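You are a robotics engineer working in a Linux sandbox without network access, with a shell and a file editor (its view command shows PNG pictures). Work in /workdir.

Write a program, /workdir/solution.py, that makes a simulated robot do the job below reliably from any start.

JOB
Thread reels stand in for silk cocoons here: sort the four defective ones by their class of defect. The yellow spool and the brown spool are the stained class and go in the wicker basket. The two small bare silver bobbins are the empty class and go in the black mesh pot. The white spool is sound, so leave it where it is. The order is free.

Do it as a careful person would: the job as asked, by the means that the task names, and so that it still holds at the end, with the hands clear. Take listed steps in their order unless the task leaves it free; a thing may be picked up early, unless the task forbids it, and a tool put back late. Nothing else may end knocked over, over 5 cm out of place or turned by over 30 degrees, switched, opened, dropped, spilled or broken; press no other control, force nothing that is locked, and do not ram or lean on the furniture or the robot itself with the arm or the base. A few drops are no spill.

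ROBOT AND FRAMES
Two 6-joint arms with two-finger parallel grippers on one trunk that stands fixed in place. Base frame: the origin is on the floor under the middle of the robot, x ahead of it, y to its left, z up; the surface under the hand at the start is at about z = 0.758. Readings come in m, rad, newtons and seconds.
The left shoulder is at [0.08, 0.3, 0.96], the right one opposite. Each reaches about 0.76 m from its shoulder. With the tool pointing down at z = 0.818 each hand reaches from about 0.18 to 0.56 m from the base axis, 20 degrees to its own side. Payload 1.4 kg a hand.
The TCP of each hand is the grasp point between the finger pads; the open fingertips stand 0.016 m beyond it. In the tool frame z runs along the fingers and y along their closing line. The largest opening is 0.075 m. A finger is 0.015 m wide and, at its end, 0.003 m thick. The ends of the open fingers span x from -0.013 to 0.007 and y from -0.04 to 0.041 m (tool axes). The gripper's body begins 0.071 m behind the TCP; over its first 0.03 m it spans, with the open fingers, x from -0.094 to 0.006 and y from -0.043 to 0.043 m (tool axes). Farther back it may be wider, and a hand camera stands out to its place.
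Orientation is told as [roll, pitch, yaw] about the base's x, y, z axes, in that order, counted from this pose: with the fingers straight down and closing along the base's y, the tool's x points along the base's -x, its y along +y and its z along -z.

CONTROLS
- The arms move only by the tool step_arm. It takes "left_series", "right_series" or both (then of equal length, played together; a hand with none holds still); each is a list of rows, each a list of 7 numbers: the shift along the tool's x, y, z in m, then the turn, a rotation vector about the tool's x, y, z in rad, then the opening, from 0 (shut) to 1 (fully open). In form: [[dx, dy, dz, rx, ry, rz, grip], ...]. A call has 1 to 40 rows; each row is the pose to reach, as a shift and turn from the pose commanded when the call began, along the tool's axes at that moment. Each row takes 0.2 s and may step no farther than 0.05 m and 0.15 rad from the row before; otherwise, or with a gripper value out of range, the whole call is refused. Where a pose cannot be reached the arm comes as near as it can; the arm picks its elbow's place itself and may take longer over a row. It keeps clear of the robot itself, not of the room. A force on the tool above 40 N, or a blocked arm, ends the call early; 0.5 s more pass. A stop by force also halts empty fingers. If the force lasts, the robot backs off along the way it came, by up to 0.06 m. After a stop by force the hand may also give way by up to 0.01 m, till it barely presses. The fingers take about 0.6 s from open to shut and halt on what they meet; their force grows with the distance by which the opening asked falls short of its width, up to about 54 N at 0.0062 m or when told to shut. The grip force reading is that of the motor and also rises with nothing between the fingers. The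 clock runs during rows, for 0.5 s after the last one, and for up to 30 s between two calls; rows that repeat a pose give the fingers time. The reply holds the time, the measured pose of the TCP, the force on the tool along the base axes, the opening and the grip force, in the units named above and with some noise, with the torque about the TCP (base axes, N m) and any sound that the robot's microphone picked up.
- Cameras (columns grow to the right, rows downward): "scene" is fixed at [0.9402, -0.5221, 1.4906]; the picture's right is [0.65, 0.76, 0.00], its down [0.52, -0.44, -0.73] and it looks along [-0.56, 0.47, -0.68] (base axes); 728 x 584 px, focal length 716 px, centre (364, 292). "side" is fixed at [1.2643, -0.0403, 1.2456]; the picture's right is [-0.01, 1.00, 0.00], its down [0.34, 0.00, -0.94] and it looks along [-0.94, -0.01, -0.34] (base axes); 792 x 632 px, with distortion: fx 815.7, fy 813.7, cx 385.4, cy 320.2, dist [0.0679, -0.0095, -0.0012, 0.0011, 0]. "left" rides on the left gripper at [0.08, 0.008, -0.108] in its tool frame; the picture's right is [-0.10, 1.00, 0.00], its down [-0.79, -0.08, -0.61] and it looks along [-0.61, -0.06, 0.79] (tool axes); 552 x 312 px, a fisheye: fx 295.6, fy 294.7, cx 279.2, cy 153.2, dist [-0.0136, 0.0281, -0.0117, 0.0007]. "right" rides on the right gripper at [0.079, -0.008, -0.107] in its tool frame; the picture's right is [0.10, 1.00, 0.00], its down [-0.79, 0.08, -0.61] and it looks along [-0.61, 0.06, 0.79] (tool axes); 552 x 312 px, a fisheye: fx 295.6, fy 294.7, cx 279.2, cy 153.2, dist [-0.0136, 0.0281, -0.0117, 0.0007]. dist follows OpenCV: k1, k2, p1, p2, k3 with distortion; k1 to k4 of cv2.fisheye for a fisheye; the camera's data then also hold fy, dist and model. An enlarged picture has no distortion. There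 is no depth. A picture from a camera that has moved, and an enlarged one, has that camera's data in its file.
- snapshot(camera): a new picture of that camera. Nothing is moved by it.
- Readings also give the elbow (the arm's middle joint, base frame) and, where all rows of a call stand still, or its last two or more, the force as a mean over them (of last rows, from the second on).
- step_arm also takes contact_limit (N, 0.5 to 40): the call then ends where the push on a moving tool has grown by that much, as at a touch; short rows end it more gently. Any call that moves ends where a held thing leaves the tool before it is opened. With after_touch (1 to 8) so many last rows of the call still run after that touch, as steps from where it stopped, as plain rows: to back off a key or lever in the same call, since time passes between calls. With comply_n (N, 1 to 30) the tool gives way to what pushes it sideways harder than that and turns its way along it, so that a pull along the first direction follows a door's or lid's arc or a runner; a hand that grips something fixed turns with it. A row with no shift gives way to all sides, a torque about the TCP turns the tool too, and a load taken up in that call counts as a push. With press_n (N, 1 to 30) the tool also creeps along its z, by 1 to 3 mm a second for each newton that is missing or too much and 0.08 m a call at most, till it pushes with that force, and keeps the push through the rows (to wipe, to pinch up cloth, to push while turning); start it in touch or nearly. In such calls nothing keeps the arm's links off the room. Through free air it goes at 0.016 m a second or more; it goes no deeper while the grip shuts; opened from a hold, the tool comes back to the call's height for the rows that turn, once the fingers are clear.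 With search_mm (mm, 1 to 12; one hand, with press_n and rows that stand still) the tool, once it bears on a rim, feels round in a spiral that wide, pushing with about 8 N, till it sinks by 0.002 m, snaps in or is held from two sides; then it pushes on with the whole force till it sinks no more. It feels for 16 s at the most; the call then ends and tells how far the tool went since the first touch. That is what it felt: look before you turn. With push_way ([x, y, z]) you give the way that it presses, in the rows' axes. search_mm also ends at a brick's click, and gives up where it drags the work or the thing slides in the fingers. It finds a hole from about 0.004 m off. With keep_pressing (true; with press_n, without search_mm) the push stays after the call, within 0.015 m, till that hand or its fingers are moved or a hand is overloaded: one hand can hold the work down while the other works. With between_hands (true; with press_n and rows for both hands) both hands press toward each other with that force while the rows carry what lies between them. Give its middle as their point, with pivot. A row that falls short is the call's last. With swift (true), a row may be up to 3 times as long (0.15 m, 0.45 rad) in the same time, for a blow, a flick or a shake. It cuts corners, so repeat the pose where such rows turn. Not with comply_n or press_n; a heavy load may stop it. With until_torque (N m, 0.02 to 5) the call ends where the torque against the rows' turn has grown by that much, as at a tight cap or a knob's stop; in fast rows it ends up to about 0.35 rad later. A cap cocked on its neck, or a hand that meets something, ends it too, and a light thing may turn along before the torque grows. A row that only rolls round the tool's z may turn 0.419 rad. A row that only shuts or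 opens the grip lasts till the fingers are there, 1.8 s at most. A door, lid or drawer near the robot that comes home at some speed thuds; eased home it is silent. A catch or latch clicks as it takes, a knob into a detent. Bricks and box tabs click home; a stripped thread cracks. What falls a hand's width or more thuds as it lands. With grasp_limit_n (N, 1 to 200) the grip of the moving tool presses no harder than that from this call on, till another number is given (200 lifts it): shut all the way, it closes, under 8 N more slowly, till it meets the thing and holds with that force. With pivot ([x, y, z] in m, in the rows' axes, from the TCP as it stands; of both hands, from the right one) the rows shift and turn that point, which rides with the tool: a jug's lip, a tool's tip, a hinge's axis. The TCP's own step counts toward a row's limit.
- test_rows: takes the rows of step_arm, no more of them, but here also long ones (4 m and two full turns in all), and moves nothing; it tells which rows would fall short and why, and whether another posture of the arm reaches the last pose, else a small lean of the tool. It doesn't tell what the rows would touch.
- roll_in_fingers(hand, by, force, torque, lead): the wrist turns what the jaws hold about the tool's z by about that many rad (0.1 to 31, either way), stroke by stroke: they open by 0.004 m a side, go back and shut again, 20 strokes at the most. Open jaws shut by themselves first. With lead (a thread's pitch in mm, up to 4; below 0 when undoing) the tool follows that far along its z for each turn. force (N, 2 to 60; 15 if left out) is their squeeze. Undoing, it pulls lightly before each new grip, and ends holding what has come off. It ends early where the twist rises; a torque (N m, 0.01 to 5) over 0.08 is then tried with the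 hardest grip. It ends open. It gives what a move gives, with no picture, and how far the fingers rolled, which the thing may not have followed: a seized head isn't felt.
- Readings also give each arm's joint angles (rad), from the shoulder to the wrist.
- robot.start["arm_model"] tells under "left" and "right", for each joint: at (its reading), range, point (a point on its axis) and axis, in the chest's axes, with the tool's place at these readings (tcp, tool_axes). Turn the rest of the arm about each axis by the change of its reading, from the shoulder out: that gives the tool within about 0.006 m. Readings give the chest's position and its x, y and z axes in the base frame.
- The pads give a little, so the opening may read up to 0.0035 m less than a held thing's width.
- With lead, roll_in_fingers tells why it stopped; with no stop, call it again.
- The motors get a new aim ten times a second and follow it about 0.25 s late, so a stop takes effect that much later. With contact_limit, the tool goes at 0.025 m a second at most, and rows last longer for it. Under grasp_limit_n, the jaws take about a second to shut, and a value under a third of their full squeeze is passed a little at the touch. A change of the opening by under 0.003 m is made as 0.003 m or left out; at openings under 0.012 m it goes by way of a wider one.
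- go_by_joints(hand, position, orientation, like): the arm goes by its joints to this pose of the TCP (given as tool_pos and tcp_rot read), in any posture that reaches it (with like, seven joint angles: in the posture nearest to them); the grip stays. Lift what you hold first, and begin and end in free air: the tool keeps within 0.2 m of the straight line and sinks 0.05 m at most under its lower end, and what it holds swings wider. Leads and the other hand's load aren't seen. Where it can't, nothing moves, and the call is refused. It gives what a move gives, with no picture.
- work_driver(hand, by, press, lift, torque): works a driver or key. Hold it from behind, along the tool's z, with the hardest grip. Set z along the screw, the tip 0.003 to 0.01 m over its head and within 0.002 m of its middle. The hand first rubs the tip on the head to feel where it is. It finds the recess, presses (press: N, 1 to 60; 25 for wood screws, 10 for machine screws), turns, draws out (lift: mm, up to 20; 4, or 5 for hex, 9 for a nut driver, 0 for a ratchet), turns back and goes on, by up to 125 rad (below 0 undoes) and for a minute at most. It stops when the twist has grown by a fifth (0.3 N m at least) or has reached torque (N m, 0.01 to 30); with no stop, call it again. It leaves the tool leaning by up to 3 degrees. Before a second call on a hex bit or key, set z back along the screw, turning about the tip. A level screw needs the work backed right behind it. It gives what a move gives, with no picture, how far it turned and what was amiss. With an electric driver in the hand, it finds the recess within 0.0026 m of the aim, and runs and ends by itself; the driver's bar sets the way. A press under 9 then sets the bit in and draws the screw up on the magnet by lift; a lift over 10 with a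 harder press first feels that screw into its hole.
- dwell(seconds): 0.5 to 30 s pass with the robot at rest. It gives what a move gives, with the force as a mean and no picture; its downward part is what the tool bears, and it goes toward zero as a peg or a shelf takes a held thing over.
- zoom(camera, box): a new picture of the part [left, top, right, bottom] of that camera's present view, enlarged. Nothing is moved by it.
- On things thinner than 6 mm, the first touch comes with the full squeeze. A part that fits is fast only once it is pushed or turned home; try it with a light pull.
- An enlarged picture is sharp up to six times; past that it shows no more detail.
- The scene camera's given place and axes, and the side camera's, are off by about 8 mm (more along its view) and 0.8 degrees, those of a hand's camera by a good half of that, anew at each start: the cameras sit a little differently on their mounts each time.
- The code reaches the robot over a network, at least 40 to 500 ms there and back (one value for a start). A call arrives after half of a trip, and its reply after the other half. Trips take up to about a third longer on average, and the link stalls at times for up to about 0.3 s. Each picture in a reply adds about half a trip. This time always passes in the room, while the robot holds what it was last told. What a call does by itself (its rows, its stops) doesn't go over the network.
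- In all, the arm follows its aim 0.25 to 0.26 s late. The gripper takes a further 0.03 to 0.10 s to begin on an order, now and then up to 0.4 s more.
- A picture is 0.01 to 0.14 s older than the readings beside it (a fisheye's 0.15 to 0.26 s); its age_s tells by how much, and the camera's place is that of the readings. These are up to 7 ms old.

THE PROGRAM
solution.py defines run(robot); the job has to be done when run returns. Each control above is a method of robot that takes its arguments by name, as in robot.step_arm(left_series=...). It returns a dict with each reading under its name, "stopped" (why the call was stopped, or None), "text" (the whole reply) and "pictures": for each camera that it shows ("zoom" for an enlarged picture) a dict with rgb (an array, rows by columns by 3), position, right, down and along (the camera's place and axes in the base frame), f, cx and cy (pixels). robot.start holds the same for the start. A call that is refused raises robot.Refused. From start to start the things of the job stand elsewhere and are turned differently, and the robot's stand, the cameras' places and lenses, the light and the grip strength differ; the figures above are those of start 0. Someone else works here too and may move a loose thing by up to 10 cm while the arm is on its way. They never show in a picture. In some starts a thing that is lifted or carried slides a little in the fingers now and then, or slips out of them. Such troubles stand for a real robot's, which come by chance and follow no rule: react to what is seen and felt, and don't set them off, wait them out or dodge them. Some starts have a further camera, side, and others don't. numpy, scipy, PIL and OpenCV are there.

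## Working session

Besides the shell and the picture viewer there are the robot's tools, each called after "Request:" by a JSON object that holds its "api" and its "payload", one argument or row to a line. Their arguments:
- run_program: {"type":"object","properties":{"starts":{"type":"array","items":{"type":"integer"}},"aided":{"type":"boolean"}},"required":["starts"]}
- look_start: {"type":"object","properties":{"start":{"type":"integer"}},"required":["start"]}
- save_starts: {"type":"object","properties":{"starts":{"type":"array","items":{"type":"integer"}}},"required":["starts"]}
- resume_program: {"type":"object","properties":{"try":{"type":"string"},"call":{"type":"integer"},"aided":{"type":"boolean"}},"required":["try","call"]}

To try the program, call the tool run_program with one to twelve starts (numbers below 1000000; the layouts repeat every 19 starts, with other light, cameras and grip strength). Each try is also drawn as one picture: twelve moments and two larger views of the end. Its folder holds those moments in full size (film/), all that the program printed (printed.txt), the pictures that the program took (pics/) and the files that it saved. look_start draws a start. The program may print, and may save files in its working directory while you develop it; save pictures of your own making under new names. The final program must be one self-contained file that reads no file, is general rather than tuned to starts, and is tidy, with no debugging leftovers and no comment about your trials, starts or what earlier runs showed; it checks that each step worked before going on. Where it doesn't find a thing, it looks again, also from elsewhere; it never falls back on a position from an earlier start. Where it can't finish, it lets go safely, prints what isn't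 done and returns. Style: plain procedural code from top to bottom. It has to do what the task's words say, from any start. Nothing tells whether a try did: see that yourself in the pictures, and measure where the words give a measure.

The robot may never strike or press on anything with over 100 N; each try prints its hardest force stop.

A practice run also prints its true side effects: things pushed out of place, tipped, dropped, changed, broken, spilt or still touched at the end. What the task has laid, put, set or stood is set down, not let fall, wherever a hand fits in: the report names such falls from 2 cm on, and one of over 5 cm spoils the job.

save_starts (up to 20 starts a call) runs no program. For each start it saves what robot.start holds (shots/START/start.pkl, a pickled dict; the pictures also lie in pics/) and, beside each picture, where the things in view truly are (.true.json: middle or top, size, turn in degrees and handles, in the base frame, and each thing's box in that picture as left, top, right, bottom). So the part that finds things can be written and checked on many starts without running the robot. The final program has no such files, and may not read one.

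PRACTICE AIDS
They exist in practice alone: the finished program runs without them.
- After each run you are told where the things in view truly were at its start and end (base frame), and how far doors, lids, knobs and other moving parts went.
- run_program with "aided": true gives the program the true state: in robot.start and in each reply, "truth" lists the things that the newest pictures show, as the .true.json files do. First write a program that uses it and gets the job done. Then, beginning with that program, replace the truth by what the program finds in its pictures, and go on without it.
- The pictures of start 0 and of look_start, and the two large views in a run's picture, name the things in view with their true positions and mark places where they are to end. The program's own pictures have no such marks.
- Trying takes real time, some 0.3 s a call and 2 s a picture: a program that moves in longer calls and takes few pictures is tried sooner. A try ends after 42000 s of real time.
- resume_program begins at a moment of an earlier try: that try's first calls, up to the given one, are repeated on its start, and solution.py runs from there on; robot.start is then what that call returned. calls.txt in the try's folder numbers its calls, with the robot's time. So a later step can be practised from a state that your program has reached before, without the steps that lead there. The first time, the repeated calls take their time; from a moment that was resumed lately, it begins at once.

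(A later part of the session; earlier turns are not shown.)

```bash
cd /workdir/dev; cat src/10_head.py src/20_camera.py src/30_find.py
```

```text
"""Sorts thread reels: the stained spools into the wicker basket, the empty bobbins into the mesh pot.

The fixed cameras give a rough map of the table. The camera on the hand then measures each reel and
the pot against the fingertips, so the arm's own errors drop out. A reel whose container is out of
the reach of the hand that can take it is stood on a free spot of the table for the other hand.
"""
import itertools

import cv2
import numpy as np
from scipy.optimize import minimize
from scipy.spatial.transform import Rotation

TABLE = 0.758
WOOD_TINT = (0.45, 0.39)
UP = np.array([0.0, 0.0, 1.0])

SPOOL = {"radius": 0.014, "height": 0.043, "flange": 0.0027, "core": 0.0127, "hole": 0.0034}
BOBBIN = {"radius": 0.010, "height": 0.012, "flange": 0.0008, "core": 0.004, "hole": 0.003}
SHAPES = {"yellow spool": SPOOL, "brown spool": SPOOL, "white spool": SPOOL, "bobbin": BOBBIN}
POT_RADIUS, POT_HEIGHT = 0.040, 0.098
BASKET_RIM, BASKET_FOOT = np.array([0.160, 0.110]), np.array([0.138, 0.088])
BASKET_HEIGHT, BASKET_FLOOR, BASKET_CORNER, BASKET_WALL = 0.100, 0.008, 0.035, 0.014

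FINGERS_DOWN = np.diag([-1.0, 1.0, -1.0])
SIDE = {"left": 1, "right": -1}
FULL_OPENING = 0.075
GRIP_FORCE = 20
# The hand in its tool frame: the camera's place, the outline of a finger as the camera sees it, the
# finger's sections (z, farthest x, thickness) and the point where the wrist's last two axes cross.
HAND_CAMERA = np.array([0.080, 0.008, -0.108])
FINGER_OUTLINE = np.array([[-0.025, 0.0001, -0.005], [-0.0055, 0, 0.016], [0.0065, 0, 0.016],
                           [0.0065, 0.0026, 0.016], [0.007, 0.0078, -0.0122], [0.007, 0.0141, -0.028]])
FINGER_SECTIONS = [(0.016, -0.006, 0.003), (0.007, -0.014, 0.005), (-0.002, -0.022, 0.006),
                   (-0.012, -0.031, 0.008), (-0.021, -0.039, 0.012), (-0.030, -0.046, 0.015),
                   (-0.040, -0.061, 0.018), (-0.051, -0.094, 0.022), (-0.068, -0.094, 0.022)]
WRIST = np.array([-0.044, 0.0, -0.167])
UPPER_ARM, FOREARM, WRIST_LINK = 0.264, 0.252, 0.074


# ---------------------------------------------------------------- cameras

def unit(v):
    return v / (np.linalg.norm(v, axis=-1, keepdims=True) + 1e-12)


def turn(rotvec):
    return Rotation.from_rotvec(rotvec).as_matrix()


def camera_axes(pic):
    u, _, vt = np.linalg.svd(np.array([pic["right"], pic["down"], pic["along"]]).T)
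    return u @ vt


def project(pic, points):
    """Pixel (column, row) of base-frame points."""
    x, y, z = np.moveaxis((points - pic["position"]) @ pic["axes"], -1, 0)
    if pic.get("model") == "fisheye":
        k = pic["dist"]
        r = np.hypot(x, y) + 1e-12
        t = np.arctan2(r, z)
        t2 = np.minimum(t * t, 2.5)
        s = t * (1 + t2 * (k[0] + t2 * (k[1] + t2 * (k[2] + t2 * k[3])))) / r
    else:
        s = 1 / np.maximum(z, 1e-3)
        if "dist" in pic:
            r2 = np.minimum((x * x + y * y) * s * s, 1.0)
            s = s * (1 + r2 * (pic["dist"][0] + r2 * pic["dist"][1]))
    return np.stack([pic["f"] * x * s + pic["cx"], pic.get("fy", pic["f"]) * y * s + pic["cy"]], -1)


def in_picture(pic, pixels, border=0):
    size = np.array(pic["rgb"].shape[1::-1])
    return np.all((pixels >= border) & (pixels <= size - 1 - border), axis=-1)


def sample(image, pixels):
    """Interpolated image values at an array of pixels."""
    flat = pixels.reshape(-1, 2).astype(np.float32)
    count = len(flat)
    grid = np.pad(flat, ((0, 1024 - count % 1024), (0, 0))).reshape(-1, 1024, 2)
    values = cv2.remap(image, grid, None, cv2.INTER_LINEAR, borderMode=cv2.BORDER_REPLICATE)
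    return values.reshape(-1, *image.shape[2:])[:count].reshape(pixels.shape[:-1] + image.shape[2:])


def fit_outline(pic, outline, start, spread, reach):
    """Moves a model's outline onto the picture's edges.

    outline(params) gives points, their tangents and which of them are seen. spread is how far
    each parameter is expected to be off, reach how far (m) the first search for an edge goes.
    Returns the parameters and the share of the outline that lies on an edge.
    """
    image = cv2.GaussianBlur(np.sqrt(pic["rgb"].astype(np.float32)), (0, 0), 1.0)
    params, spread = np.array(start, float), np.array(spread, float)
    scale = pic["f"] / np.linalg.norm(outline(params)[0].mean(0) - pic["position"])
    for width in np.geomspace(max(reach * scale, 4.0), 3.0, 9):
        points, tangents, seen = outline(params)
        pixels = project(pic, points)
        normals = unit(project(pic, points + 1e-4 * tangents) - pixels)[:, ::-1] * [1, -1]
        steps = np.arange(-np.ceil(width) - 1, np.ceil(width) + 1.5, 0.5)
        profile = sample(image, pixels[:, None] + steps[:, None] * normals[:, None])
        slope = np.linalg.norm(profile[:, 4:] - profile[:, :-4], axis=2)
        steps = steps[2:-2]
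        best = np.argmax(slope * np.exp(-0.5 * (steps / width) ** 2), axis=1)
        near = np.abs(steps - steps[best, None]) <= 1.5
        shift = (slope ** 4 * near) @ steps / ((slope ** 4 * near).sum(1) + 1e-12)
        strength = slope[np.arange(len(best)), best]
        usable = seen & in_picture(pic, pixels, 2) & (strength > 0.5)
        edges = pixels + shift[:, None] * normals

        def misses(p):
            return np.sum((project(pic, outline(p)[0]) - edges) * normals, axis=1)

        for _ in range(3):
            miss = misses(params)
            slopes = np.array([(misses(params + 1e-3 * d) - miss) / 1e-3 for d in np.diag(spread)]).T
            noise = 0.3 * width
            weight = usable / (1 + (miss / noise) ** 2) ** 2 / noise ** 2 * 0.1
            params -= spread * np.linalg.solve((slopes.T * weight) @ slopes + np.eye(len(params)),
                                               (slopes.T * weight) @ miss + (params - start) / spread)
    on_edge = usable & (np.abs(misses(params)) < max(1.0, 0.0004 * scale))
    return params, on_edge.sum() / max(seen.sum(), 1)


def edge_score(pic, points, tangents, seen, slack):
    """For many outlines at once: how much of each lies within about slack (m) of an edge."""
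    gap = max(1.0, slack * pic["f"] / np.linalg.norm(points.reshape(-1, 3).mean(0) - pic["position"]))
    key = ("soft", round(gap))
    if key not in pic:
        pic[key] = cv2.GaussianBlur(np.sqrt(pic["rgb"].astype(np.float32)), (0, 0), 0.5 * round(gap))
    pixels = project(pic, points)
    normals = gap * unit(project(pic, points + 1e-4 * tangents) - pixels)[..., ::-1] * [1, -1]
    jump = np.linalg.norm(sample(pic[key], pixels + normals) - sample(pic[key], pixels - normals), axis=-1)
    return np.sum(np.tanh(jump / 2.5) * seen * in_picture(pic, pixels), axis=-1) / np.sum(seen, axis=-1)


def colours(pic, points):
    """Log brightness, log red over green and log green over blue where the points show."""
    if "logs" not in pic:
        r, g, b = np.moveaxis(np.log(cv2.GaussianBlur(pic["rgb"].astype(np.float32), (0, 0), 0.7) + 8), -1, 0)
        pic["logs"] = np.dstack([(r + g + b) / 3, r - g - pic["cast"][0], g - b - pic["cast"][1]])
    return np.moveaxis(sample(pic["logs"], project(pic, points)), -1, 0)


def is_wood(pic, points):
    _, red, yellow = colours(pic, points)
    return (red > 0.3) & (red + yellow > 0.55) & (yellow < 1.3 * red)


def colour_cast(pic):
    """How far the table's wood is from its usual tint in this camera."""
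    pic = dict(pic, axes=camera_axes(pic), cast=(0.0, 0.0))
    places = grid([0.55, 0.0], [0.2, 0.7], 0.005, TABLE)
    places = places[in_picture(pic, project(pic, places)) & is_wood(pic, places)]
    if len(places) < 200:
        return 0.0, 0.0
    return tuple(np.clip(np.median(colours(pic, places)[1:], axis=1) - WOOD_TINT, -0.08, 0.08).tolist())


def grid(centre, half, step, z):
    xs, ys = (np.arange(c - h, c + h + 1e-6, step) for c, h in zip(centre[:2], np.broadcast_to(half, 2)))
    return np.stack(np.meshgrid(xs, ys, z), -1).reshape(-1, 3)


def ring(count):
    a = np.linspace(0, 2 * np.pi, count, endpoint=False)
    return np.c_[np.cos(a), np.sin(a), 0 * a]


def peaks(places, scores, least, apart, most):
    """Indices of the best scores whose places are well apart."""
    scores, found = scores.copy(), []
    while len(found) < most and len(scores) and scores.max() >= least:
        found.append(int(scores.argmax()))
        scores[np.linalg.norm(places - places[found[-1]], axis=1) < apart] = -np.inf
    return found


# ---------------------------------------------------------------- finding things in a picture

def reel_frame(centres, axis, eye):
    """The reel's axis toward the eye, and the directions across it toward the eye and sideways."""
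    view = eye - centres
    axis = axis * np.where(view @ axis < 0, -1.0, 1.0)[..., None]
    side = unit(np.cross(axis, view))
    return axis[..., None, :], np.cross(side, axis)[..., None, :], side[..., None, :]


def beside_near_flange(shape, points, cap, axis, eye):
    """Which points of a reel its nearer flange does not hide."""
    part = np.sum((cap - points) * axis, -1) / np.maximum(np.sum((eye - points) * axis, -1), 1e-6)
    return np.linalg.norm(points + part[..., None] * (eye - points) - cap, axis=-1) > 1.12 * shape["radius"]


def reel_outline(shape, centres, axis, eye, count):
    """Rim and hole of the nearer flange, rim of the farther one, and the sides of the thread."""
    axis, front, side = reel_frame(centres, axis, eye)
    centres = centres[..., None, :]
    cos, sin = ring(count)[:, :1], ring(count)[:, 1:2]
    out, around = cos * front + sin * side, cos * side - sin * front
    facing = np.sum(out * (eye - centres), -1) > shape["radius"]
    cap = centres + shape["height"] / 2 * axis
    along = centres + np.linspace(-0.42, 0.42, count // 4)[:, None] * shape["height"] * axis
    lean = np.minimum(shape["core"] / np.sum(front * (eye - centres), -1, keepdims=True), 1)
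    flanks = [along + shape["core"] * (lean * front + s * np.sqrt(1 - lean ** 2) * side) for s in (-1, 1)]
    near = [cap + shape["radius"] * out - shape["flange"] * axis * facing[..., None],
            cap + shape["hole"] * out[..., ::3, :]]
    far = np.concatenate([2 * centres - cap + shape["radius"] * out] + flanks, -2)
    tangents = [around, around[..., ::3, :], around] + [np.broadcast_to(axis, along.shape)] * 2
    wound = np.full(along.shape[:-1], shape is SPOOL)
    open_cap = np.sum(axis * unit(eye - cap), -1) > 0.25
    seen = [np.ones_like(facing), open_cap & np.ones_like(facing[..., ::3]),
            beside_near_flange(shape, far, cap, axis, eye) & np.concatenate([facing, wound, wound], -1)]
    return np.concatenate(near + [far], -2), np.concatenate(tangents, -2), np.concatenate(seen, -1)


def flange_score(pic, shape, centres, axis):
    """How much the nearer flange looks like an even, colourless disc with a dark hole."""
    axis, front, side = reel_frame(centres, axis, pic["position"])
    cap = centres[..., None, :] + shape["height"] / 2 * axis
    out = ring(8)[:, :1] * front + ring(8)[:, 1:2] * side
    light, red, yellow = colours(pic, cap + 0.66 * shape["radius"] * out)
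    hole = colours(pic, cap)[0][..., 0]
    tint = np.mean(np.abs(red - 0.03) + 0.5 * np.abs(yellow - 0.05), -1)
    return np.clip((light.min(-1) - hole) / 0.25, 0, 1) * np.clip(1.4 - tint / 0.2 - 2 * light.std(-1), 0, 1)


def reel_kind(pic, shape, centre, axis):
    """Names a fitted reel by its colours; None if they are not a reel's, "spool" if the thread is hidden."""
    eye = pic["position"]
    toward, front, side = reel_frame(centre, axis, eye)
    cap = centre + shape["height"] / 2 * toward
    if toward[0] @ unit(eye - cap[0]) > 0.35:
        if flange_score(pic, shape, centre, axis) < 0.3:
            return None
    out = np.array([np.cos(a) * front[0] + np.sin(a) * side[0] for a in np.linspace(-0.6, 0.6, 5)])
    if toward[0] @ unit(eye - cap[0]) > 0.35:
        pale = colours(pic, cap + 0.66 * shape["radius"] * np.vstack([out, -out]))
    else:
        pale = colours(pic, cap - shape["flange"] / 2 * toward + shape["radius"] * out)
    pale = np.median(pale, axis=1)
    if shape is BOBBIN:
        return "bobbin" if abs(pale[1]) < 0.25 else None
    thread = centre + shape["core"] * out + np.linspace(-0.38, 0.3, 9)[:, None, None] * shape["height"] * toward
    thread = thread[beside_near_flange(shape, thread, cap, toward, eye) & in_picture(pic, project(pic, thread))]
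    if pale[0] < np.log(110) or abs(pale[1]) > 0.2:
        return None
    if len(thread) < 3:
        return "spool"
    light, red, yellow = np.median(colours(pic, thread), axis=1) - pale
    if yellow > 0.3 and yellow > 1.5 * red:
        return "yellow spool"
    if red > 0.08 and light < -0.55:
        return "brown spool"
    return "white spool" if abs(red) < 0.1 and abs(yellow) < 0.2 and light > -0.9 else None


def fit_reel(pic, shape, centre, axis):
    """The reel that the edges show near a rough pose, or None. A hand camera also measures its distance."""
    eye = pic["position"]
    ray = unit(centre - eye)
    across = unit(np.cross(ray, [0.1, 0.2, 1.0]))
    moves = np.array([ray, across, np.cross(ray, across)])
    tips = np.array([np.cross(axis, across), np.cross(axis, np.cross(axis, across))])

    def pose(p):
        return centre + p[:3] @ moves, unit(axis + p[3:] @ unit(tips))

    lean = (0.06 if pic["on_hand"] else 0.01) if axis[2] > 0.9 else 0.12
    params, support = fit_outline(pic, lambda p: reel_outline(shape, *pose(p), eye, 48), np.zeros(5),
                                  [0.012 if pic["on_hand"] else 0.003, 0.003, 0.003, lean, lean], 0.0025)
    centre, axis = pose(params)
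    kind = reel_kind(pic, shape, centre, axis) if support > 0.55 and abs(params[0]) < 0.045 else None
    return kind and {"kind": kind, "centre": centre, "axis": axis, "support": support}


def find_standing(pic, shape, centre, half, floor):
    """Rough poses of the reels of one shape that stand in an area, best first."""
    places = grid(centre, half, 0.0015, floor + shape["height"] / 2)
    places = places[in_picture(pic, project(pic, places), 2)]
    rim = places + [0.66 * shape["radius"], 0, shape["height"] / 2]
    places = places[np.abs(colours(pic, rim)[1]) < 0.3]
    flange = flange_score(pic, shape, places, UP)
    places, flange = places[flange > 0.25], flange[flange > 0.25]
    if not len(places):
        return []
    scores = flange * edge_score(pic, *reel_outline(shape, places, UP, pic["position"], 24), 0.0015)
    return [(places[i], UP) for i in peaks(places, scores, 0.2, 0.012, 8)]


def find_reels(pic, centre, half, floor=TABLE):
    reels = []
    for shape in (SPOOL, BOBBIN):
        reels += filter(None, [fit_reel(pic, shape, *pose) for pose in find_standing(pic, shape, centre, half, floor)])
    kept = []
    for reel in sorted(reels, key=lambda r: -r["support"]):
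        sight = unit(reel["centre"] + SHAPES.get(reel["kind"], SPOOL)["height"] / 2 * reel["axis"] - pic["position"])
        if all(np.linalg.norm(np.cross(sight, k["centre"] + SHAPES.get(k["kind"], SPOOL)["height"] / 2 * k["axis"] - pic["position"])) > 0.01 for k in kept):
            kept.append(reel)
    return kept
```

```bash
cd /workdir/dev; cat src/35_containers.py src/40_plan.py src/50_move.py
```

```text
def pot_score(pic, feet):
    """How much there is a thin dark rim over a dark round foot, for many places of the pot's foot."""
    feet = feet[:, None]
    rim = feet + POT_HEIGHT * UP + (POT_RADIUS - 0.0013) * ring(20)
    sight = unit(rim - pic["position"])
    gap = 0.0045 * unit(np.cross(sight, np.cross(UP, ring(20))))
    light, red, _ = colours(pic, rim)
    beside = np.array([colours(pic, rim + gap), colours(pic, rim - gap)])
    ridge = np.clip(((beside[:, 0] + beside[:, 1]).min(0) - light - red) / 0.3, -0.3, 1)
    ridge = np.mean(ridge * in_picture(pic, project(pic, rim)), -1)
    _, front, side = reel_frame(feet[:, 0], UP, pic["position"])
    a = np.linspace(-1.6, 1.6, 9)[:, None]
    out = np.cos(a) * front + np.sin(a) * side
    inner = colours(pic, feet + (POT_RADIUS - 0.004) * out + 0.004 * UP)
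    outer = colours(pic, feet + (POT_RADIUS + 0.004) * out)
    foot = np.mean(np.clip((outer[0] + outer[1] - inner[0] - inner[1]) / 0.6, -0.3, 1), -1)
    wall = colours(pic, feet + POT_RADIUS * out + 0.05 * UP)
    dark = np.mean((inner[0] < np.log(100)) & (np.abs(inner[1]) < 0.25) & (wall[0] < np.log(130)), -1)
    return np.sqrt(np.maximum(ridge, 0) * np.maximum(foot, 0)) * dark


def find_pot(pic, centre, half):
    """The middle of the pot's foot, or None. A hand camera also measures its height."""
    heights = TABLE + (np.arange(-0.012, 0.013, 0.004) if pic["on_hand"] else np.zeros(1))
    places = grid(centre, half, 0.0025, heights)
    light, red, _ = colours(pic, places + 0.004 * UP)
    places = places[in_picture(pic, project(pic, places)) & (light < np.log(120)) & (np.abs(red) < 0.3)]
    if not len(places):
        return None
    scores = np.concatenate([pot_score(pic, part) for part in np.array_split(places, len(places) // 5000 + 1)])
    best = places[scores.argmax()]
    places = grid(best, 0.003, 0.001, best[2] + (np.arange(-3, 4) * 0.001 if pic["on_hand"] else 0))
    scores = pot_score(pic, places)
    find_pot.score = scores.max()
    return places[scores.argmax()] if scores.max() > 0.3 else None


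def basket_ring(pose, half, z):
    """Points round the basket's outside at one height; pose is x, y and the turn of its long side."""
    corners = np.repeat([[1, 1], [-1, 1], [-1, -1], [1, -1]], 5, axis=0) * (half - BASKET_CORNER)
    a = np.repeat(np.arange(4), 5) * np.pi / 2 + np.tile(np.linspace(0, np.pi / 2, 5), 4)
    flat = corners + BASKET_CORNER * np.c_[np.cos(a), np.sin(a)]
    return np.c_[flat, np.zeros(20)] @ turn(pose[2] * UP).T + [pose[0], pose[1], z]


def find_basket(pic):
    """x, y and turn of the basket whose silhouette best covers the picture's wicker, or None."""
    colours(pic, pic["position"])
    light, red, yellow = np.moveaxis(cv2.GaussianBlur(pic["logs"], (0, 0), 2.0), -1, 0)
    fine = pic["logs"][..., 0] - light
    grain = cv2.medianBlur(np.abs(fine), 5)
    wicker = (red > 0.08) & (red < 0.36) & (yellow > 0.12) & (yellow > 0.7 * red) & (grain > 0.03)
    votes = cv2.resize(wicker.astype(np.float32), None, fx=0.5, fy=0.5, interpolation=cv2.INTER_AREA) - 0.4

    def cover(pose):
        shell = np.vstack([basket_ring(pose, BASKET_RIM, TABLE + BASKET_HEIGHT - 0.005),
                           basket_ring(pose, BASKET_FOOT, TABLE)])
        hull = cv2.convexHull(np.round((project(pic, shell) - 0.5) * 8).astype(np.int32))
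        mask = cv2.fillConvexPoly(np.zeros(votes.shape, np.uint8), hull, 255, cv2.LINE_AA, 4)
        return float(np.sum(votes * mask)) / 255, np.count_nonzero(mask)

    places = grid([0.6, 0.0], [0.3, 0.7], 0.02, TABLE + 0.05)
    pixels = project(pic, places)
    middle = places[np.argmax(sample(cv2.blur(votes + 0.4, (71, 71), borderType=cv2.BORDER_CONSTANT), pixels / 2)
                              * in_picture(pic, pixels))]
    fits = [minimize(lambda p: -cover(p)[0], pose, method="Nelder-Mead",
                     options={"initial_simplex": pose + np.vstack([np.zeros(3), np.diag([0.03, 0.03, 0.3])]),
                              "xatol": 5e-4, "fatol": 2.0})
            for pose in (np.r_[middle[:2], a] for a in np.arange(4) * np.pi / 4)]
    pose = min(fits, key=lambda fit: fit.fun).x
    gain, area = cover(pose)
    find_basket.score = gain / area; find_basket.wicker = wicker
    return pose if area > 2000 and gain > 0.25 * area else None


# ---------------------------------------------------------------- planning on the map
# A pose is a pair: the TCP's position and the tool's axes as the columns of a matrix.

def tool_axes(yaw, tilt):
    """The fingers close level and lean from straight down by tilt toward the compass direction yaw."""
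    return turn(yaw * UP) @ turn([0, -tilt, 0]) @ FINGERS_DOWN


def bearing(job, hand, point):
    dx, dy = point[:2] - job.pivot[hand][:2]
    return np.arctan2(dy, dx)


def spare_reach(job, hand, position, axes):
    """How far the arm is from being stretched at a pose; below zero also where the wrist is at a limit."""
    position, axes = to_arm(job, hand, (position, axes))
    wrist = position + axes @ WRIST - job.pivot[hand]
    out = unit(wrist * [1, 1, 0])
    normal = np.cross(UP, out)
    link = unit(axes[:, 2] - (axes[:, 2] @ normal) * normal)
    span = wrist - WRIST_LINK * link - 0.02 * out
    length = np.linalg.norm(span)
    fold = np.arccos(np.clip((FOREARM ** 2 + length ** 2 - UPPER_ARM ** 2) / (2 * FOREARM * length), -1, 1))
    bend = np.arctan2(span[2], span @ out) - fold - np.arctan2(link[2], link @ out)
    roll = np.arccos(np.clip(axes[:, 0] @ np.cross(normal, link), -1, 1))
    return min(UPPER_ARM + FOREARM - 0.012 - length, 0.3 * (1.70 - bend), 0.3 * (1.9 - roll), length - 0.17)


def raised(job, hand, pose, height):
    """The pose lifted to a height, and drawn toward the shoulder as far as the arm's reach demands."""
    position = np.r_[pose[0][:2], max(height, pose[0][2])]
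    inward = unit((job.pivot[hand] - position) * [1, 1, 0])
    for _ in range(30):
        short = -spare_reach(job, hand, position, pose[1])
        if short <= 0:
            break
        position = position + inward * np.clip(short, 0.002, 0.01)
    return position, pose[1]


def hand_points(opening, held=None):
    """Points on the hand's surface and on what it holds, in the tool frame."""
    points = [[x, side * (opening / 2 + y), z]
              for z, far, thick in FINGER_SECTIONS for side in (-1, 1) for y in (0, thick)
              for x in np.linspace(far, 0.007, int((0.007 - far) / 0.013) + 2)]
    points += itertools.product(np.linspace(-0.094, 0.007, 5), np.linspace(-0.044, 0.044, 5), [-0.075])
    points += itertools.product(np.linspace(0.0, 0.07, 6), [0.0], [-0.116])
    points += [[0.088 + 0.017 * x, y, -0.122 + 0.017 * z] for x, z, _ in ring(8) for y in (-0.018, 0, 0.018)]
    points = np.array(points)
    return points if held is None else np.vstack([points, reel_points(held)])


def reel_points(reel):
    shape, axis = SHAPES[reel["kind"]], reel["axis"]
    across = unit(np.cross(axis, [0.3, 0.9, 0.1]))
    rim = shape["radius"] * ring(12)[:, :2] @ [across, np.cross(axis, across)]
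    return np.vstack([reel["centre"] + rim + end * shape["height"] * axis for end in (-0.5, 0, 0.5)])


def basket_depth(job, points):
    """How far points lie inside the basket's outer wall (negative outside), at their height."""
    local = np.abs((points - [*job.basket[:2], 0]) @ turn(job.basket[2] * UP))[..., :2]
    rise = np.clip((points[..., 2:] - TABLE) / BASKET_HEIGHT, 0, 1)
    q = local - BASKET_FOOT - rise * (BASKET_RIM - BASKET_FOOT) + BASKET_CORNER
    return BASKET_CORNER - np.linalg.norm(np.maximum(q, 0), axis=-1) - np.minimum(q.max(-1), 0)


def clearance(job, points, but=None):
    """Least distance of the points (..., n, 3) from the pot, the basket and the reels other than but."""
    height = points[..., 2] - TABLE
    gaps = [np.full(height.shape, 0.2)]
    if job.pot is not None:
        wall = np.abs(np.linalg.norm(points[..., :2] - job.pot[:2], axis=-1) - POT_RADIUS + 0.001)
        gaps.append(np.hypot(wall, np.maximum(height - POT_HEIGHT, 0)) - 0.0015)
    if job.basket is not None:
        wall = np.abs(basket_depth(job, points) - BASKET_WALL / 2)
        gaps.append(np.hypot(wall, np.maximum(height - BASKET_HEIGHT + BASKET_WALL / 2, 0)) - BASKET_WALL / 2)
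    for reel in job.reels:
        if reel is not but:
            shape, offset = SHAPES[reel["kind"]], points - reel["centre"]
            along = np.abs(offset @ reel["axis"])
            across = np.sqrt(np.maximum(np.sum(offset ** 2, -1) - along ** 2, 0))
            gaps.append(np.hypot(np.maximum(across - shape["radius"], 0), np.maximum(along - shape["height"] / 2, 0)))
    return np.min(gaps, axis=0).min(-1)


def between(first, last, step, step_angle=0.13):
    """Poses in even steps along the straight way from first (left out) to last."""
    spin = Rotation.from_matrix(first[1].T @ last[1]).as_rotvec()
    count = int(max(np.linalg.norm(last[0] - first[0]) / step, np.linalg.norm(spin) / step_angle)) + 1
    return [(first[0] + t * (last[0] - first[0]), first[1] @ turn(t * spin)) for t in np.arange(1, count + 1) / count]


def swept(points, poses):
    return np.vstack([position + points @ axes.T for position, axes in poses])


def way_clearance(job, points, first, last, but=None):
    return clearance(job, swept(points, [first] + between(first, last, 0.008, 0.08)), but)


def stands(reel):
    return abs(reel["axis"][2]) > 0.7


def grasps(job, hand, reel):
    """The ways in which a hand can take a reel, cheapest first."""
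    shape, centre = SHAPES[reel["kind"]], reel["centre"]
    out = bearing(job, hand, centre)
    if stands(reel):
        foot = centre[2] - shape["height"] / 2
        ways = [(out + a, 2 * shape["radius"]) for a in np.radians(np.arange(-90, 91, 15))]
    else:
        foot = centre[2] - shape["radius"]
        along = np.arctan2(reel["axis"][1], reel["axis"][0])
        ways = [(along + k * np.pi / 2, shape["height"] if k % 2 else 2 * shape["radius"]) for k in range(4)]
    tips_up = (0.016 if stands(reel) else 0.004) if shape is SPOOL else 0.002
    top = reel_points(reel)[:, 2].max()
    found = []
    for (yaw, width), tilt in itertools.product(ways, np.radians(np.arange(5, 46, 5))):
        axes = tool_axes(yaw, tilt)
        position = centre - axes @ ([-0.002, 0, 0.002] if tips_up > 0.01 else [-0.001, 0, 0.009])
        position[2] = foot + tips_up - (axes @ [0.0065, 0, 0.016])[2]
        spare = spare_reach(job, hand, position + (top - foot) * UP, axes)
        if min(spare, spare_reach(job, hand, position, axes)) < 0.002:
            continue
        for play in (0.012, 0.007):
            opening = min(width + 2 * play, FULL_OPENING)
            points = hand_points(opening)
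            gap = way_clearance(job, points, (position, axes), (position + 0.06 * UP, axes), reel)
            camera_gap = (position + points[-24:] @ axes.T)[:, 2].min() - TABLE
            if gap < 0.004 or camera_gap < 0.015:
                continue
            twist = abs((yaw - out + np.pi) % (2 * np.pi) - np.pi)
            cost = (0.03 / min(gap, 0.025) + 0.8 * twist + 2 * abs(tilt - 0.26) + 60 * (0.012 - play)
                    + 40 * max(0.02 - spare, 0) + 0.3 * (width > 0.04))
            found.append({"pose": (position, axes), "yaw": yaw, "tilt": tilt, "width": width, "opening": opening,
                          "rise": top - foot - tips_up, "cost": cost,
                          "held": dict(reel, centre=(centre - position) @ axes, axis=reel["axis"] @ axes)})
    return sorted(found, key=lambda grasp: grasp["cost"])


def resting_pose(held, place, axes):
    """The pose at which the held reel is over a place and its lowest point is at that place's height."""
    position = place - axes @ held["centre"]
    position[2] = place[2] - (reel_points(held) @ axes.T)[:, 2].min()
    return position, axes


def best_set_down(job, hand, grasp, places, costs, but, wanted_gap):
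    """The cheapest pose for setting the held reel down at one of the places, leaning as it was taken."""
    held = grasp["held"]
    points = hand_points(min(grasp["width"] + 0.016, FULL_OPENING), held)
    out = bearing(job, hand, places.mean(0))
    options = []
    for twist in np.radians(np.arange(-75, 76, 15)):
        axes = tool_axes(out + twist, grasp["tilt"])
        positions = places + resting_pose(held, np.zeros(3), axes)[0]
        gaps = clearance(job, positions[:, None] + points @ axes.T, but)
        options += [(cost + 0.5 * abs(twist), gap, place, (position, axes))
                    for cost, gap, place, position in zip(costs, gaps, places, positions) if gap > 0.008]
    best = None
    for cost, gap, place, pose in sorted(options, key=lambda o: o[0] + 0.1 / min(o[1], wanted_gap)):
        if best and cost + 0.1 / min(gap, wanted_gap) >= best["cost"]:
            break
        spare = min(spare_reach(job, hand, *pose), spare_reach(job, hand, pose[0] + 0.03 * UP, pose[1]))
        if spare > 0.002:
            gap = way_clearance(job, points, pose, raised(job, hand, pose, pose[0][2] + 0.12), but)
            cost += 0.1 / np.clip(gap, 1e-3, wanted_gap) + 30 * max(0.02 - spare, 0)
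            if gap > 0.008 and (best is None or cost < best["cost"]):
                best = {"pose": pose, "place": place, "cost": cost, "gap": gap}
    return best


def basket_set_down(job, hand, grasp, reel):
    places = grid(job.basket, 0.13, 0.015, TABLE + BASKET_FLOOR)
    places = places[(basket_depth(job, places) > 0.045) & (np.linalg.norm(places - job.pivot[hand], axis=1) < 0.7)]
    return best_set_down(job, hand, grasp, places, np.zeros(len(places)), reel, 0.04) if len(places) else None


def relay_set_down(job, hand, grasp, reel, other):
    """A set-down on bare table from where the other hand can take the reel on."""
    places = grid([0.5, 0.0], [0.2, 0.3], 0.015, TABLE)
    far = np.linalg.norm((places - job.pivot[other])[:, :2], axis=1)
    near = np.linalg.norm((places - job.pivot[hand])[:, :2], axis=1)
    edge = np.array([cv2.pointPolygonTest(job.table_outline, tuple(p[:2] * 1000), True) / 1000 for p in places])
    bare = np.array([np.sum(np.linalg.norm(job.wood - p[:2], axis=1) < 0.03) / 113 for p in places])
    costs = (25 * np.maximum(far - 0.50, 0) + 40 * np.maximum(0.08 - edge, 0) + 2 * np.maximum(0.9 - bare, 0)
             + 0.06 / np.clip(clearance(job, places[:, None] + [0.02 * UP, 0.1 * UP], reel), 1e-3, 0.09))
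    usable = (edge > 0.03) & (far < 0.62) & (near < 0.64)
    if job.basket is not None:
        usable &= basket_depth(job, places) < 0
    if job.pot is not None:
        usable &= np.linalg.norm(places - job.pot, axis=1) > POT_RADIUS
    return best_set_down(job, hand, grasp, places[usable], costs[usable], reel, 0.035) if usable.any() else None


def pot_release(job, hand, grasp, reel):
    """The lowest pose at which the held bobbin is inside the pot's rim and the hand is clear of it."""
    held = grasp["held"]
    points = hand_points(grasp["width"] + 0.008, held)
    out = bearing(job, hand, job.pot)
    forward = np.array([np.cos(out), np.sin(out), 0])
    best = None
    for twist, tilt, ahead in itertools.product(np.radians([0, -20, 20, -40, 40]), np.radians(np.arange(15, 81, 5)),
                                                (0.0, 0.006, -0.006, -0.012)):
        axes = tool_axes(out + twist, tilt)
        heights = POT_HEIGHT + np.arange(0.03, -0.06, -0.003)
        positions = job.pot + ahead * forward + heights[:, None] * UP - axes @ held["centre"]
        if min(spare_reach(job, hand, positions[i], axes) for i in (0, 12)) < 0.002:
            continue
        shell = positions[:, None] + points @ axes.T
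        clear = ((clearance(job, shell, reel) > 0.007) & (clearance(job, shell[:, -60:-36], reel) > 0.015)
                 & (shell[..., 2].min(-1) > TABLE + 0.02))
        lowest = np.argmin(np.r_[clear, False]) - 1
        cost = 30 * heights[lowest] + 0.5 * abs(twist) + 0.3 * tilt + 25 * abs(ahead)
        if lowest >= 0 and (best is None or cost < best["cost"]):
            best = {"pose": (positions[lowest], axes), "cost": cost, "tilt": tilt, "height": heights[lowest]}
    return best


# ---------------------------------------------------------------- moving the arms
# An arm's readings differ from the map by a shift and a lean, which its camera measures as it works.

def to_arm(job, hand, pose):
    return pose[0] + job.shift[hand], job.lean[hand] @ pose[1]


def read_pose(job, hand):
    axes = Rotation.from_euler("xyz", job.readings[hand + "_tcp_rot"]).as_matrix() @ FINGERS_DOWN
    return np.array(job.readings[hand + "_tool_pos"]), axes


def map_pose(job, hand):
    position, axes = read_pose(job, hand)
    return position - job.shift[hand], job.lean[hand].T @ axes


def width(job, hand):
    return job.readings[hand + "_grip_width"]


def play(job, hand, poses, step=0.025, **options):
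    """Moves straight through poses on the map with the present grip; returns why it stopped early, or None."""
    way = [read_pose(job, hand)]
    for pose in poses:
        way += between(way[-1], to_arm(job, hand, pose), step)
    for first in range(0, len(way) - 1, 38):
        origin, axes = way[first]
        rows = [[*((p - origin) @ axes), *Rotation.from_matrix(axes.T @ r).as_rotvec(), job.grip[hand]]
                for p, r in way[first + 1:first + 39]]
        job.readings = job.robot.step_arm(**{hand + "_series": np.array(rows + rows[-1:]).tolist()}, **options)
        trace("play", hand, "%.1f" % job.readings["t"], "to", poses[-1][0].round(4), "miss", ((map_pose(job, hand)[0] - poses[-1][0]) * 1e3).round(1), "F", job.readings[hand + "_force"], "w", width(job, hand), job.readings["stopped"] or "", options or "")
        if job.readings["stopped"]:
            return job.readings["stopped"]
    return None


def settle(job, hand, pose, within, step=0.012):
    """Moves to a pose and repeats the move until the soft joints have brought the tool there."""
    for _ in range(5):
        stopped = play(job, hand, [pose], step)
        if stopped or np.linalg.norm(map_pose(job, hand)[0] - pose[0]) < within:
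            return stopped
    return None


def set_grip(job, hand, opening, rows=3, **options):
    job.grip[hand] = float(np.clip(opening / FULL_OPENING, 0, 1))
    job.readings = job.robot.step_arm(**{hand + "_series": [[0] * 6 + [job.grip[hand]]] * rows}, **options)
    trace("grip", hand, round(opening, 4), "w", width(job, hand), job.readings[hand + "_gripper_force"], job.readings["stopped"] or "")


def travel(job, hand, goal, held=None, but=None, margin=0.03):
    """Goes up, across and down to a pose, as low as clears everything; returns why it stopped early, or None."""
    start = map_pose(job, hand)
    points = hand_points(max(width(job, hand), job.grip[hand] * FULL_OPENING), held)
    best = None
    for height in np.arange(min(start[0][2], goal[0][2]), TABLE + 0.25, 0.015):
        way = [raised(job, hand, start, height), raised(job, hand, goal, height), goal]
        across = swept(points, [way[0]] + between(way[0], way[1], 0.012))
        gap = min(clearance(job, across, but), across[:, 2].min() - TABLE)
        if best is None or gap > best[0]:
            best = gap, way
        if gap >= margin:
            break
    rise, over, goal = best[1]
    if rise[0][2] > start[0][2] + 0.005:
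        stopped = settle(job, hand, rise, 0.008, 0.02)
        if stopped:
            return stopped
    return play(job, hand, [over, goal])


def park(job, hand):
    """Swings an arm out to its side, where it hides nothing and leaves room for the other."""
    yaw = SIDE[hand] * np.radians(55)
    position = job.pivot[hand] + [0.31 * np.cos(yaw), 0.31 * np.sin(yaw), -0.03] - job.shift[hand]
    if np.linalg.norm(map_pose(job, hand)[0] - position) > 0.06:
        travel(job, hand, (position, tool_axes(yaw, 0.0)), margin=0.045)
```

```bash
cd /workdir/dev; cat ld.py common.py explib.py t_tip.py t_plan.py mont.py; python3 - <<'E'
import json
print(open('/workdir/shots/0/pics/'+sorted(__import__('os').listdir('/workdir/shots/0/pics'))[0]).read()[:1500] if False else '')
import os
print(sorted(os.listdir('/workdir/shots/0')), sorted(os.listdir('/workdir/shots/0/pics')))
E
```

```text
import glob,time,pickle,sys
for _f in sorted(glob.glob('/workdir/dev/src/*.py')): exec(compile(open(_f).read(),_f,'exec'))
from common import truth,start
from mont import montage
np.set_printoptions(precision=3,suppress=True,linewidth=170)
def prep(c,on_hand=False,cast=None):
    c=dict(c); c['axes']=camera_axes(c); c['on_hand']=on_hand; c['cast']=cast or colour_cast(c); return c
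NAME={'yellow thread spool':'yellow spool','brown thread spool':'brown spool','white thread spool':'white spool','empty bobbin':'bobbin'}
import json,glob,pickle,numpy as np
def truth(s):
    th={}
    for f in glob.glob(f'/workdir/shots/{s}/pics/*.true.json'):
        for t in json.load(open(f))['things']:
            th[(t['name'],tuple(t['centre']))]=t
    return list(th.values())
def start(s):
    return pickle.load(open(f'/workdir/shots/{s}/start.pkl','rb'))
import numpy as np, pickle, time, cv2
from scipy.spatial.transform import Rotation as Rot
D=np.diag([-1.,1,-1])
def pose(az,tilt,roll=0):
    return Rot.from_euler('z',az).as_matrix()@Rot.from_euler('y',-tilt).as_matrix()@D@Rot.from_euler('z',roll).as_matrix()
def axes(c):
    M=np.array([c['right'],c['down'],c['along']]).T; u,_,vt=np.linalg.svd(M); return u@vt
def proj(c,P):
    X=(np.asarray(P)-c['position'])@axes(c); x,y,z=X[...,0],X[...,1],X[...,2]
    d=c.get('dist'); m=c.get('model')
    if m=='fisheye':
        r=np.hypot(x,y)+1e-12; t=np.arctan2(r,z); t2=t*t
        s=t*(1+t2*(d[0]+t2*(d[1]+t2*(d[2]+t2*d[3]))))/r; u,v=x*s,y*s
    else: u,v=x/z,y/z
    return np.stack([c['f']*u+c['cx'],c.get('fy',c['f'])*v+c['cy']],-1)
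class X:
    def __init__(s,robot):
        s.robot=robot; s.r=robot.start; s.log=[('start',robot.start)]; s.cmd={h:s.cur(h) for h in('left','right')}; s.f=open('log.txt','w')
    def say(s,*a): print(*a,file=s.f,flush=True)
    def cur(s,h): return np.array(s.r[h+'_tool_pos']), Rot.from_euler('xyz',s.r[h+'_tcp_rot']).as_matrix()@D
    def move(s,h,p,R,g,step=0.03,hold=1,**kw):
        p0,R0=s.cmd[h]; p=np.array(p,float); d=R0.T@(p-p0); w=Rot.from_matrix(R0.T@R).as_rotvec()
        n=int(min(38,max(1,np.linalg.norm(d)/step+1,np.linalg.norm(w)/0.12+1)))
        rows=[[*(d*(i+1)/n),*(w*(i+1)/n),g] for i in range(n)]
        rows+= [rows[-1]]*hold
        r=s.robot.step_arm(**{h+'_series':[[float(v) for v in x] for x in rows]},**kw); s.r=r; s.log.append(('move',r))
        p1,R1=s.cur(h); s.cmd[h]=(p,R)
        if r['stopped'] or np.linalg.norm(p1-p)>0.025: s.cmd[h]=(p1,R1)
        s.say('t',r['t'],'at',np.round(p1,4),'err',np.round((p1-p)*1e3,1),np.round(Rot.from_matrix(R1@R.T).as_rotvec(),3),'F',r[h+'_force'],'w',r[h+'_grip_width'],r[h+'_gripper_force'],r['stopped'])
        return r
    def snap(s,c):
        r=s.robot.snapshot(camera=c); s.log.append(('snap',r)); return r['pictures'][c]
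    def zoom(s,c,b,tag=None):
        r=s.robot.zoom(camera=c,box=[float(v) for v in b]); r['tag']=(c,tag); s.log.append(('zoom',r)); return r['pictures']['zoom']
    def done(s): pickle.dump(s.log,open('log.pkl','wb'))
import pickle,cv2,numpy as np,time
from scipy.spatial.transform import Rotation
exec(open('src/20_camera.py').read())
from common import start
np.set_printoptions(precision=2,suppress=True,linewidth=170)
D=np.diag([-1.,1,-1])
CORN=np.array([[-0.025,0,-0.005],[-0.0055,0,0.016],[0.0065,0,0.016],[0.0065,0.0025,0.016],[0.007,0.008,-0.012],[0.007,0.014,-0.028]])
def finger(C,w):
    P=[];T=[]
    for sg in(-1,1):
        K=(C+[0,w/2,0])*[1,sg,1]
        for a,b,n in zip(K[:-1],K[1:],(10,5,3,12,6)):
            t=((np.arange(n)+1)/(n+1))[:,None]; P.append(a+t*(b-a)); T.append(np.tile(unit(b-a),(n,1)))
    return np.vstack(P),np.vstack(T)
def shaped(q):
    C=CORN.copy(); C[0,1]+=q[0]; C[1,0]+=q[1]; C[2,1]+=q[2]; C[3,1]+=q[3]; C[4,1]+=q[4]; C[4,2]+=q[5]; C[5,1]+=q[6]; return C
Q=[]
for s in (16,9,11):
  for k,r in pickle.load(open(f'../runs/005_start{s}/log.pkl','rb')):
    if k=='move': last=r
    if k=='zoom' and r['tag'][1]=='tips':
        c=r['pictures']['zoom']; c['axes']=camera_axes(c)
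        p=np.array(last['right_tool_pos']); R=Rotation.from_euler('xyz',last['right_tcp_rot']).as_matrix()@D; w=last['right_grip_width']
        def ol(x):
            P,T=finger(shaped(x[3:]),w); return p+(P+x[:3])@R.T,T@R.T,np.ones(len(P),bool)
        x,sup=fit_outline(c,ol,np.zeros(10),[.004]*3+[.0007]*5+[.002,.001],0.005); Q.append(x)
        print(s,'%.2f'%sup,x*1e3)
C=shaped(np.median(Q,0)[3:]); print(C*1e3)
X=[]
for s in range(19):
    st=start(s)
    for h in('left','right'):
        c=st['pictures'][h];c['axes']=camera_axes(c);p=np.array(st[h+'_tool_pos']); R=Rotation.from_euler('xyz',st[h+'_tcp_rot']).as_matrix()@D
        c['position']=p+R@[0.08,0.008 if h=='left' else -0.008,-0.108]
        P,T=finger(C,st[h+'_grip_width'])
        x,sup=fit_outline(c,lambda x:(p+(P+x)@R.T,T@R.T,np.ones(len(P),bool)),np.zeros(3),[.004]*3,0.006)
        X.append([*x*1e3,sup])
X=np.array(X); print(X.T); g=X[:,3]>0.7; print(X[g].mean(0),X[g].std(0),g.sum())
from ld import *
from types import SimpleNamespace
import kin
def mk(s):
    T=truth(s); g=lambda n:[t for t in T if n in t['name']]
    job=SimpleNamespace(shift={h:np.zeros(3) for h in SIDE},lean={h:np.eye(3) for h in SIDE},pivot={h:np.array([.06,.3*SIDE[h],.96]) for h in SIDE})
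    job.reels=[{'kind':NAME[t['name']],'centre':np.array(t['centre']),'axis':UP} for t in T if t['name'] in NAME]
    job.pot=np.r_[g('pot')[0]['centre'][:2],TABLE]; b=g('basket')[0]; job.basket=np.r_[b['centre'][:2],np.radians(b['yaw'])]
    d=g('drawer'); x0=(d[0]['centre'][0] if d else {6:.511,10:.561}[s%19])-0.14
    job.wood=grid([x0+.3,0],[.3,.7],.005,0)[:,:2]; job.table_outline=cv2.convexHull((job.wood*1000).astype(np.float32))
    return job
if __name__=='__main__':
  job=mk(0); arm=kin.Arm(start(0)['arm_model']['right']); rng=np.random.default_rng(0); bad=0;n=0
  for i in range(150):
    p=np.array([rng.uniform(.3,.75),rng.uniform(-.5,.1),rng.uniform(.77,1.0)]); R=tool_axes(bearing(job,'right',p)+rng.uniform(-1.7,1.7),rng.uniform(0,1.2))
    if spare_reach(job,'right',p,R)>0: n+=1; bad+=arm.ik(p,R)[1]>1e-3
  print('ik',n,bad)
  for s in range(19):
    job=mk(s); t0=time.time(); o=''
    for kind in ('brown spool','yellow spool','bobbin','bobbin'):
        reel=[r for r in job.reels if r['kind']==kind and not r.get('done')][0]
        G=grasps(job,'right',reel)
        if not G: o+=f'{kind}: NO GRASP | '; continue
        g=G[0]; o+=f"{kind[:2]} t{np.degrees(g['tilt']):.0f} y{np.degrees(g['yaw']-bearing(job,'right',reel['centre'])):.0f} c{g['cost']:.1f} "
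        if kind=='bobbin':
            r=pot_release(job,'right',g,reel); o+=(f"pot t{np.degrees(r['tilt']):.0f} h{r['height']*1e3:.0f}" if r else 'NOPOT')+' | '
            job.reels=[x for x in job.reels if x is not reel]; continue
        r=relay_set_down(job,'right',g,reel,'left')
        if not r: o+='NORELAY | '; continue
        o+=f"({r['place'][0]:.2f},{r['place'][1]:.2f}) c{r['cost']:.1f} "; reel['centre']=r['place']+[0,0,.0215]; best=None; seen=set()
        for g in grasps(job,'left',reel):
            if g['tilt'] in seen: continue
            seen.add(g['tilt']); b=basket_set_down(job,'left',g,reel)
            if b and (best is None or g['cost']+b['cost']<best[0]): best=(g['cost']+b['cost'],g,b)
        if best: _,g,b=best; o+=f"L t{np.degrees(g['tilt']):.0f} c{g['cost']:.1f} gap{b['gap']*1e3:.0f} | "; reel['centre']=b['place']+[0,0,.0215]; reel['done']=True
        else: o+='NOBASKET | '
    print(s,o,'%.0fs'%(time.time()-t0))
import sys,cv2,numpy as np,glob,os
def montage(files,out='a.png',cols=3,w=600,label=True):
    ims=[]
    for f in files:
        im=cv2.imread(f) if isinstance(f,str) else f
        h=int(im.shape[0]*w/im.shape[1]); im=cv2.resize(im,(w,h),interpolation=cv2.INTER_AREA if w<im.shape[1] else cv2.INTER_CUBIC)
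        if isinstance(f,str) and label: cv2.putText(im,os.path.basename(f)[:-4],(4,16),0,0.55,(0,255,0),1)
        ims.append(im)
    rows=[]
    for i in range(0,len(ims),cols):
        r=ims[i:i+cols]; H=max(x.shape[0] for x in r)
        row=np.zeros((H,w*cols,3),np.uint8)
        for j,x in enumerate(r): row[:x.shape[0],j*w:(j+1)*w]=x
        rows.append(row)
    cv2.imwrite('/workdir/dev/'+out,np.vstack(rows))
if __name__=='__main__':
    montage(sys.argv[3:],cols=int(sys.argv[1]),w=int(sys.argv[2]))

['pics', 'start.pkl'] ['000_left.json', '000_left.png', '000_left.true.json', '000_right.json', '000_right.png', '000_right.true.json', '000_scene.json', '000_scene.png', '000_scene.true.json', '000_side.json', '000_side.png', '000_side.true.json']
```

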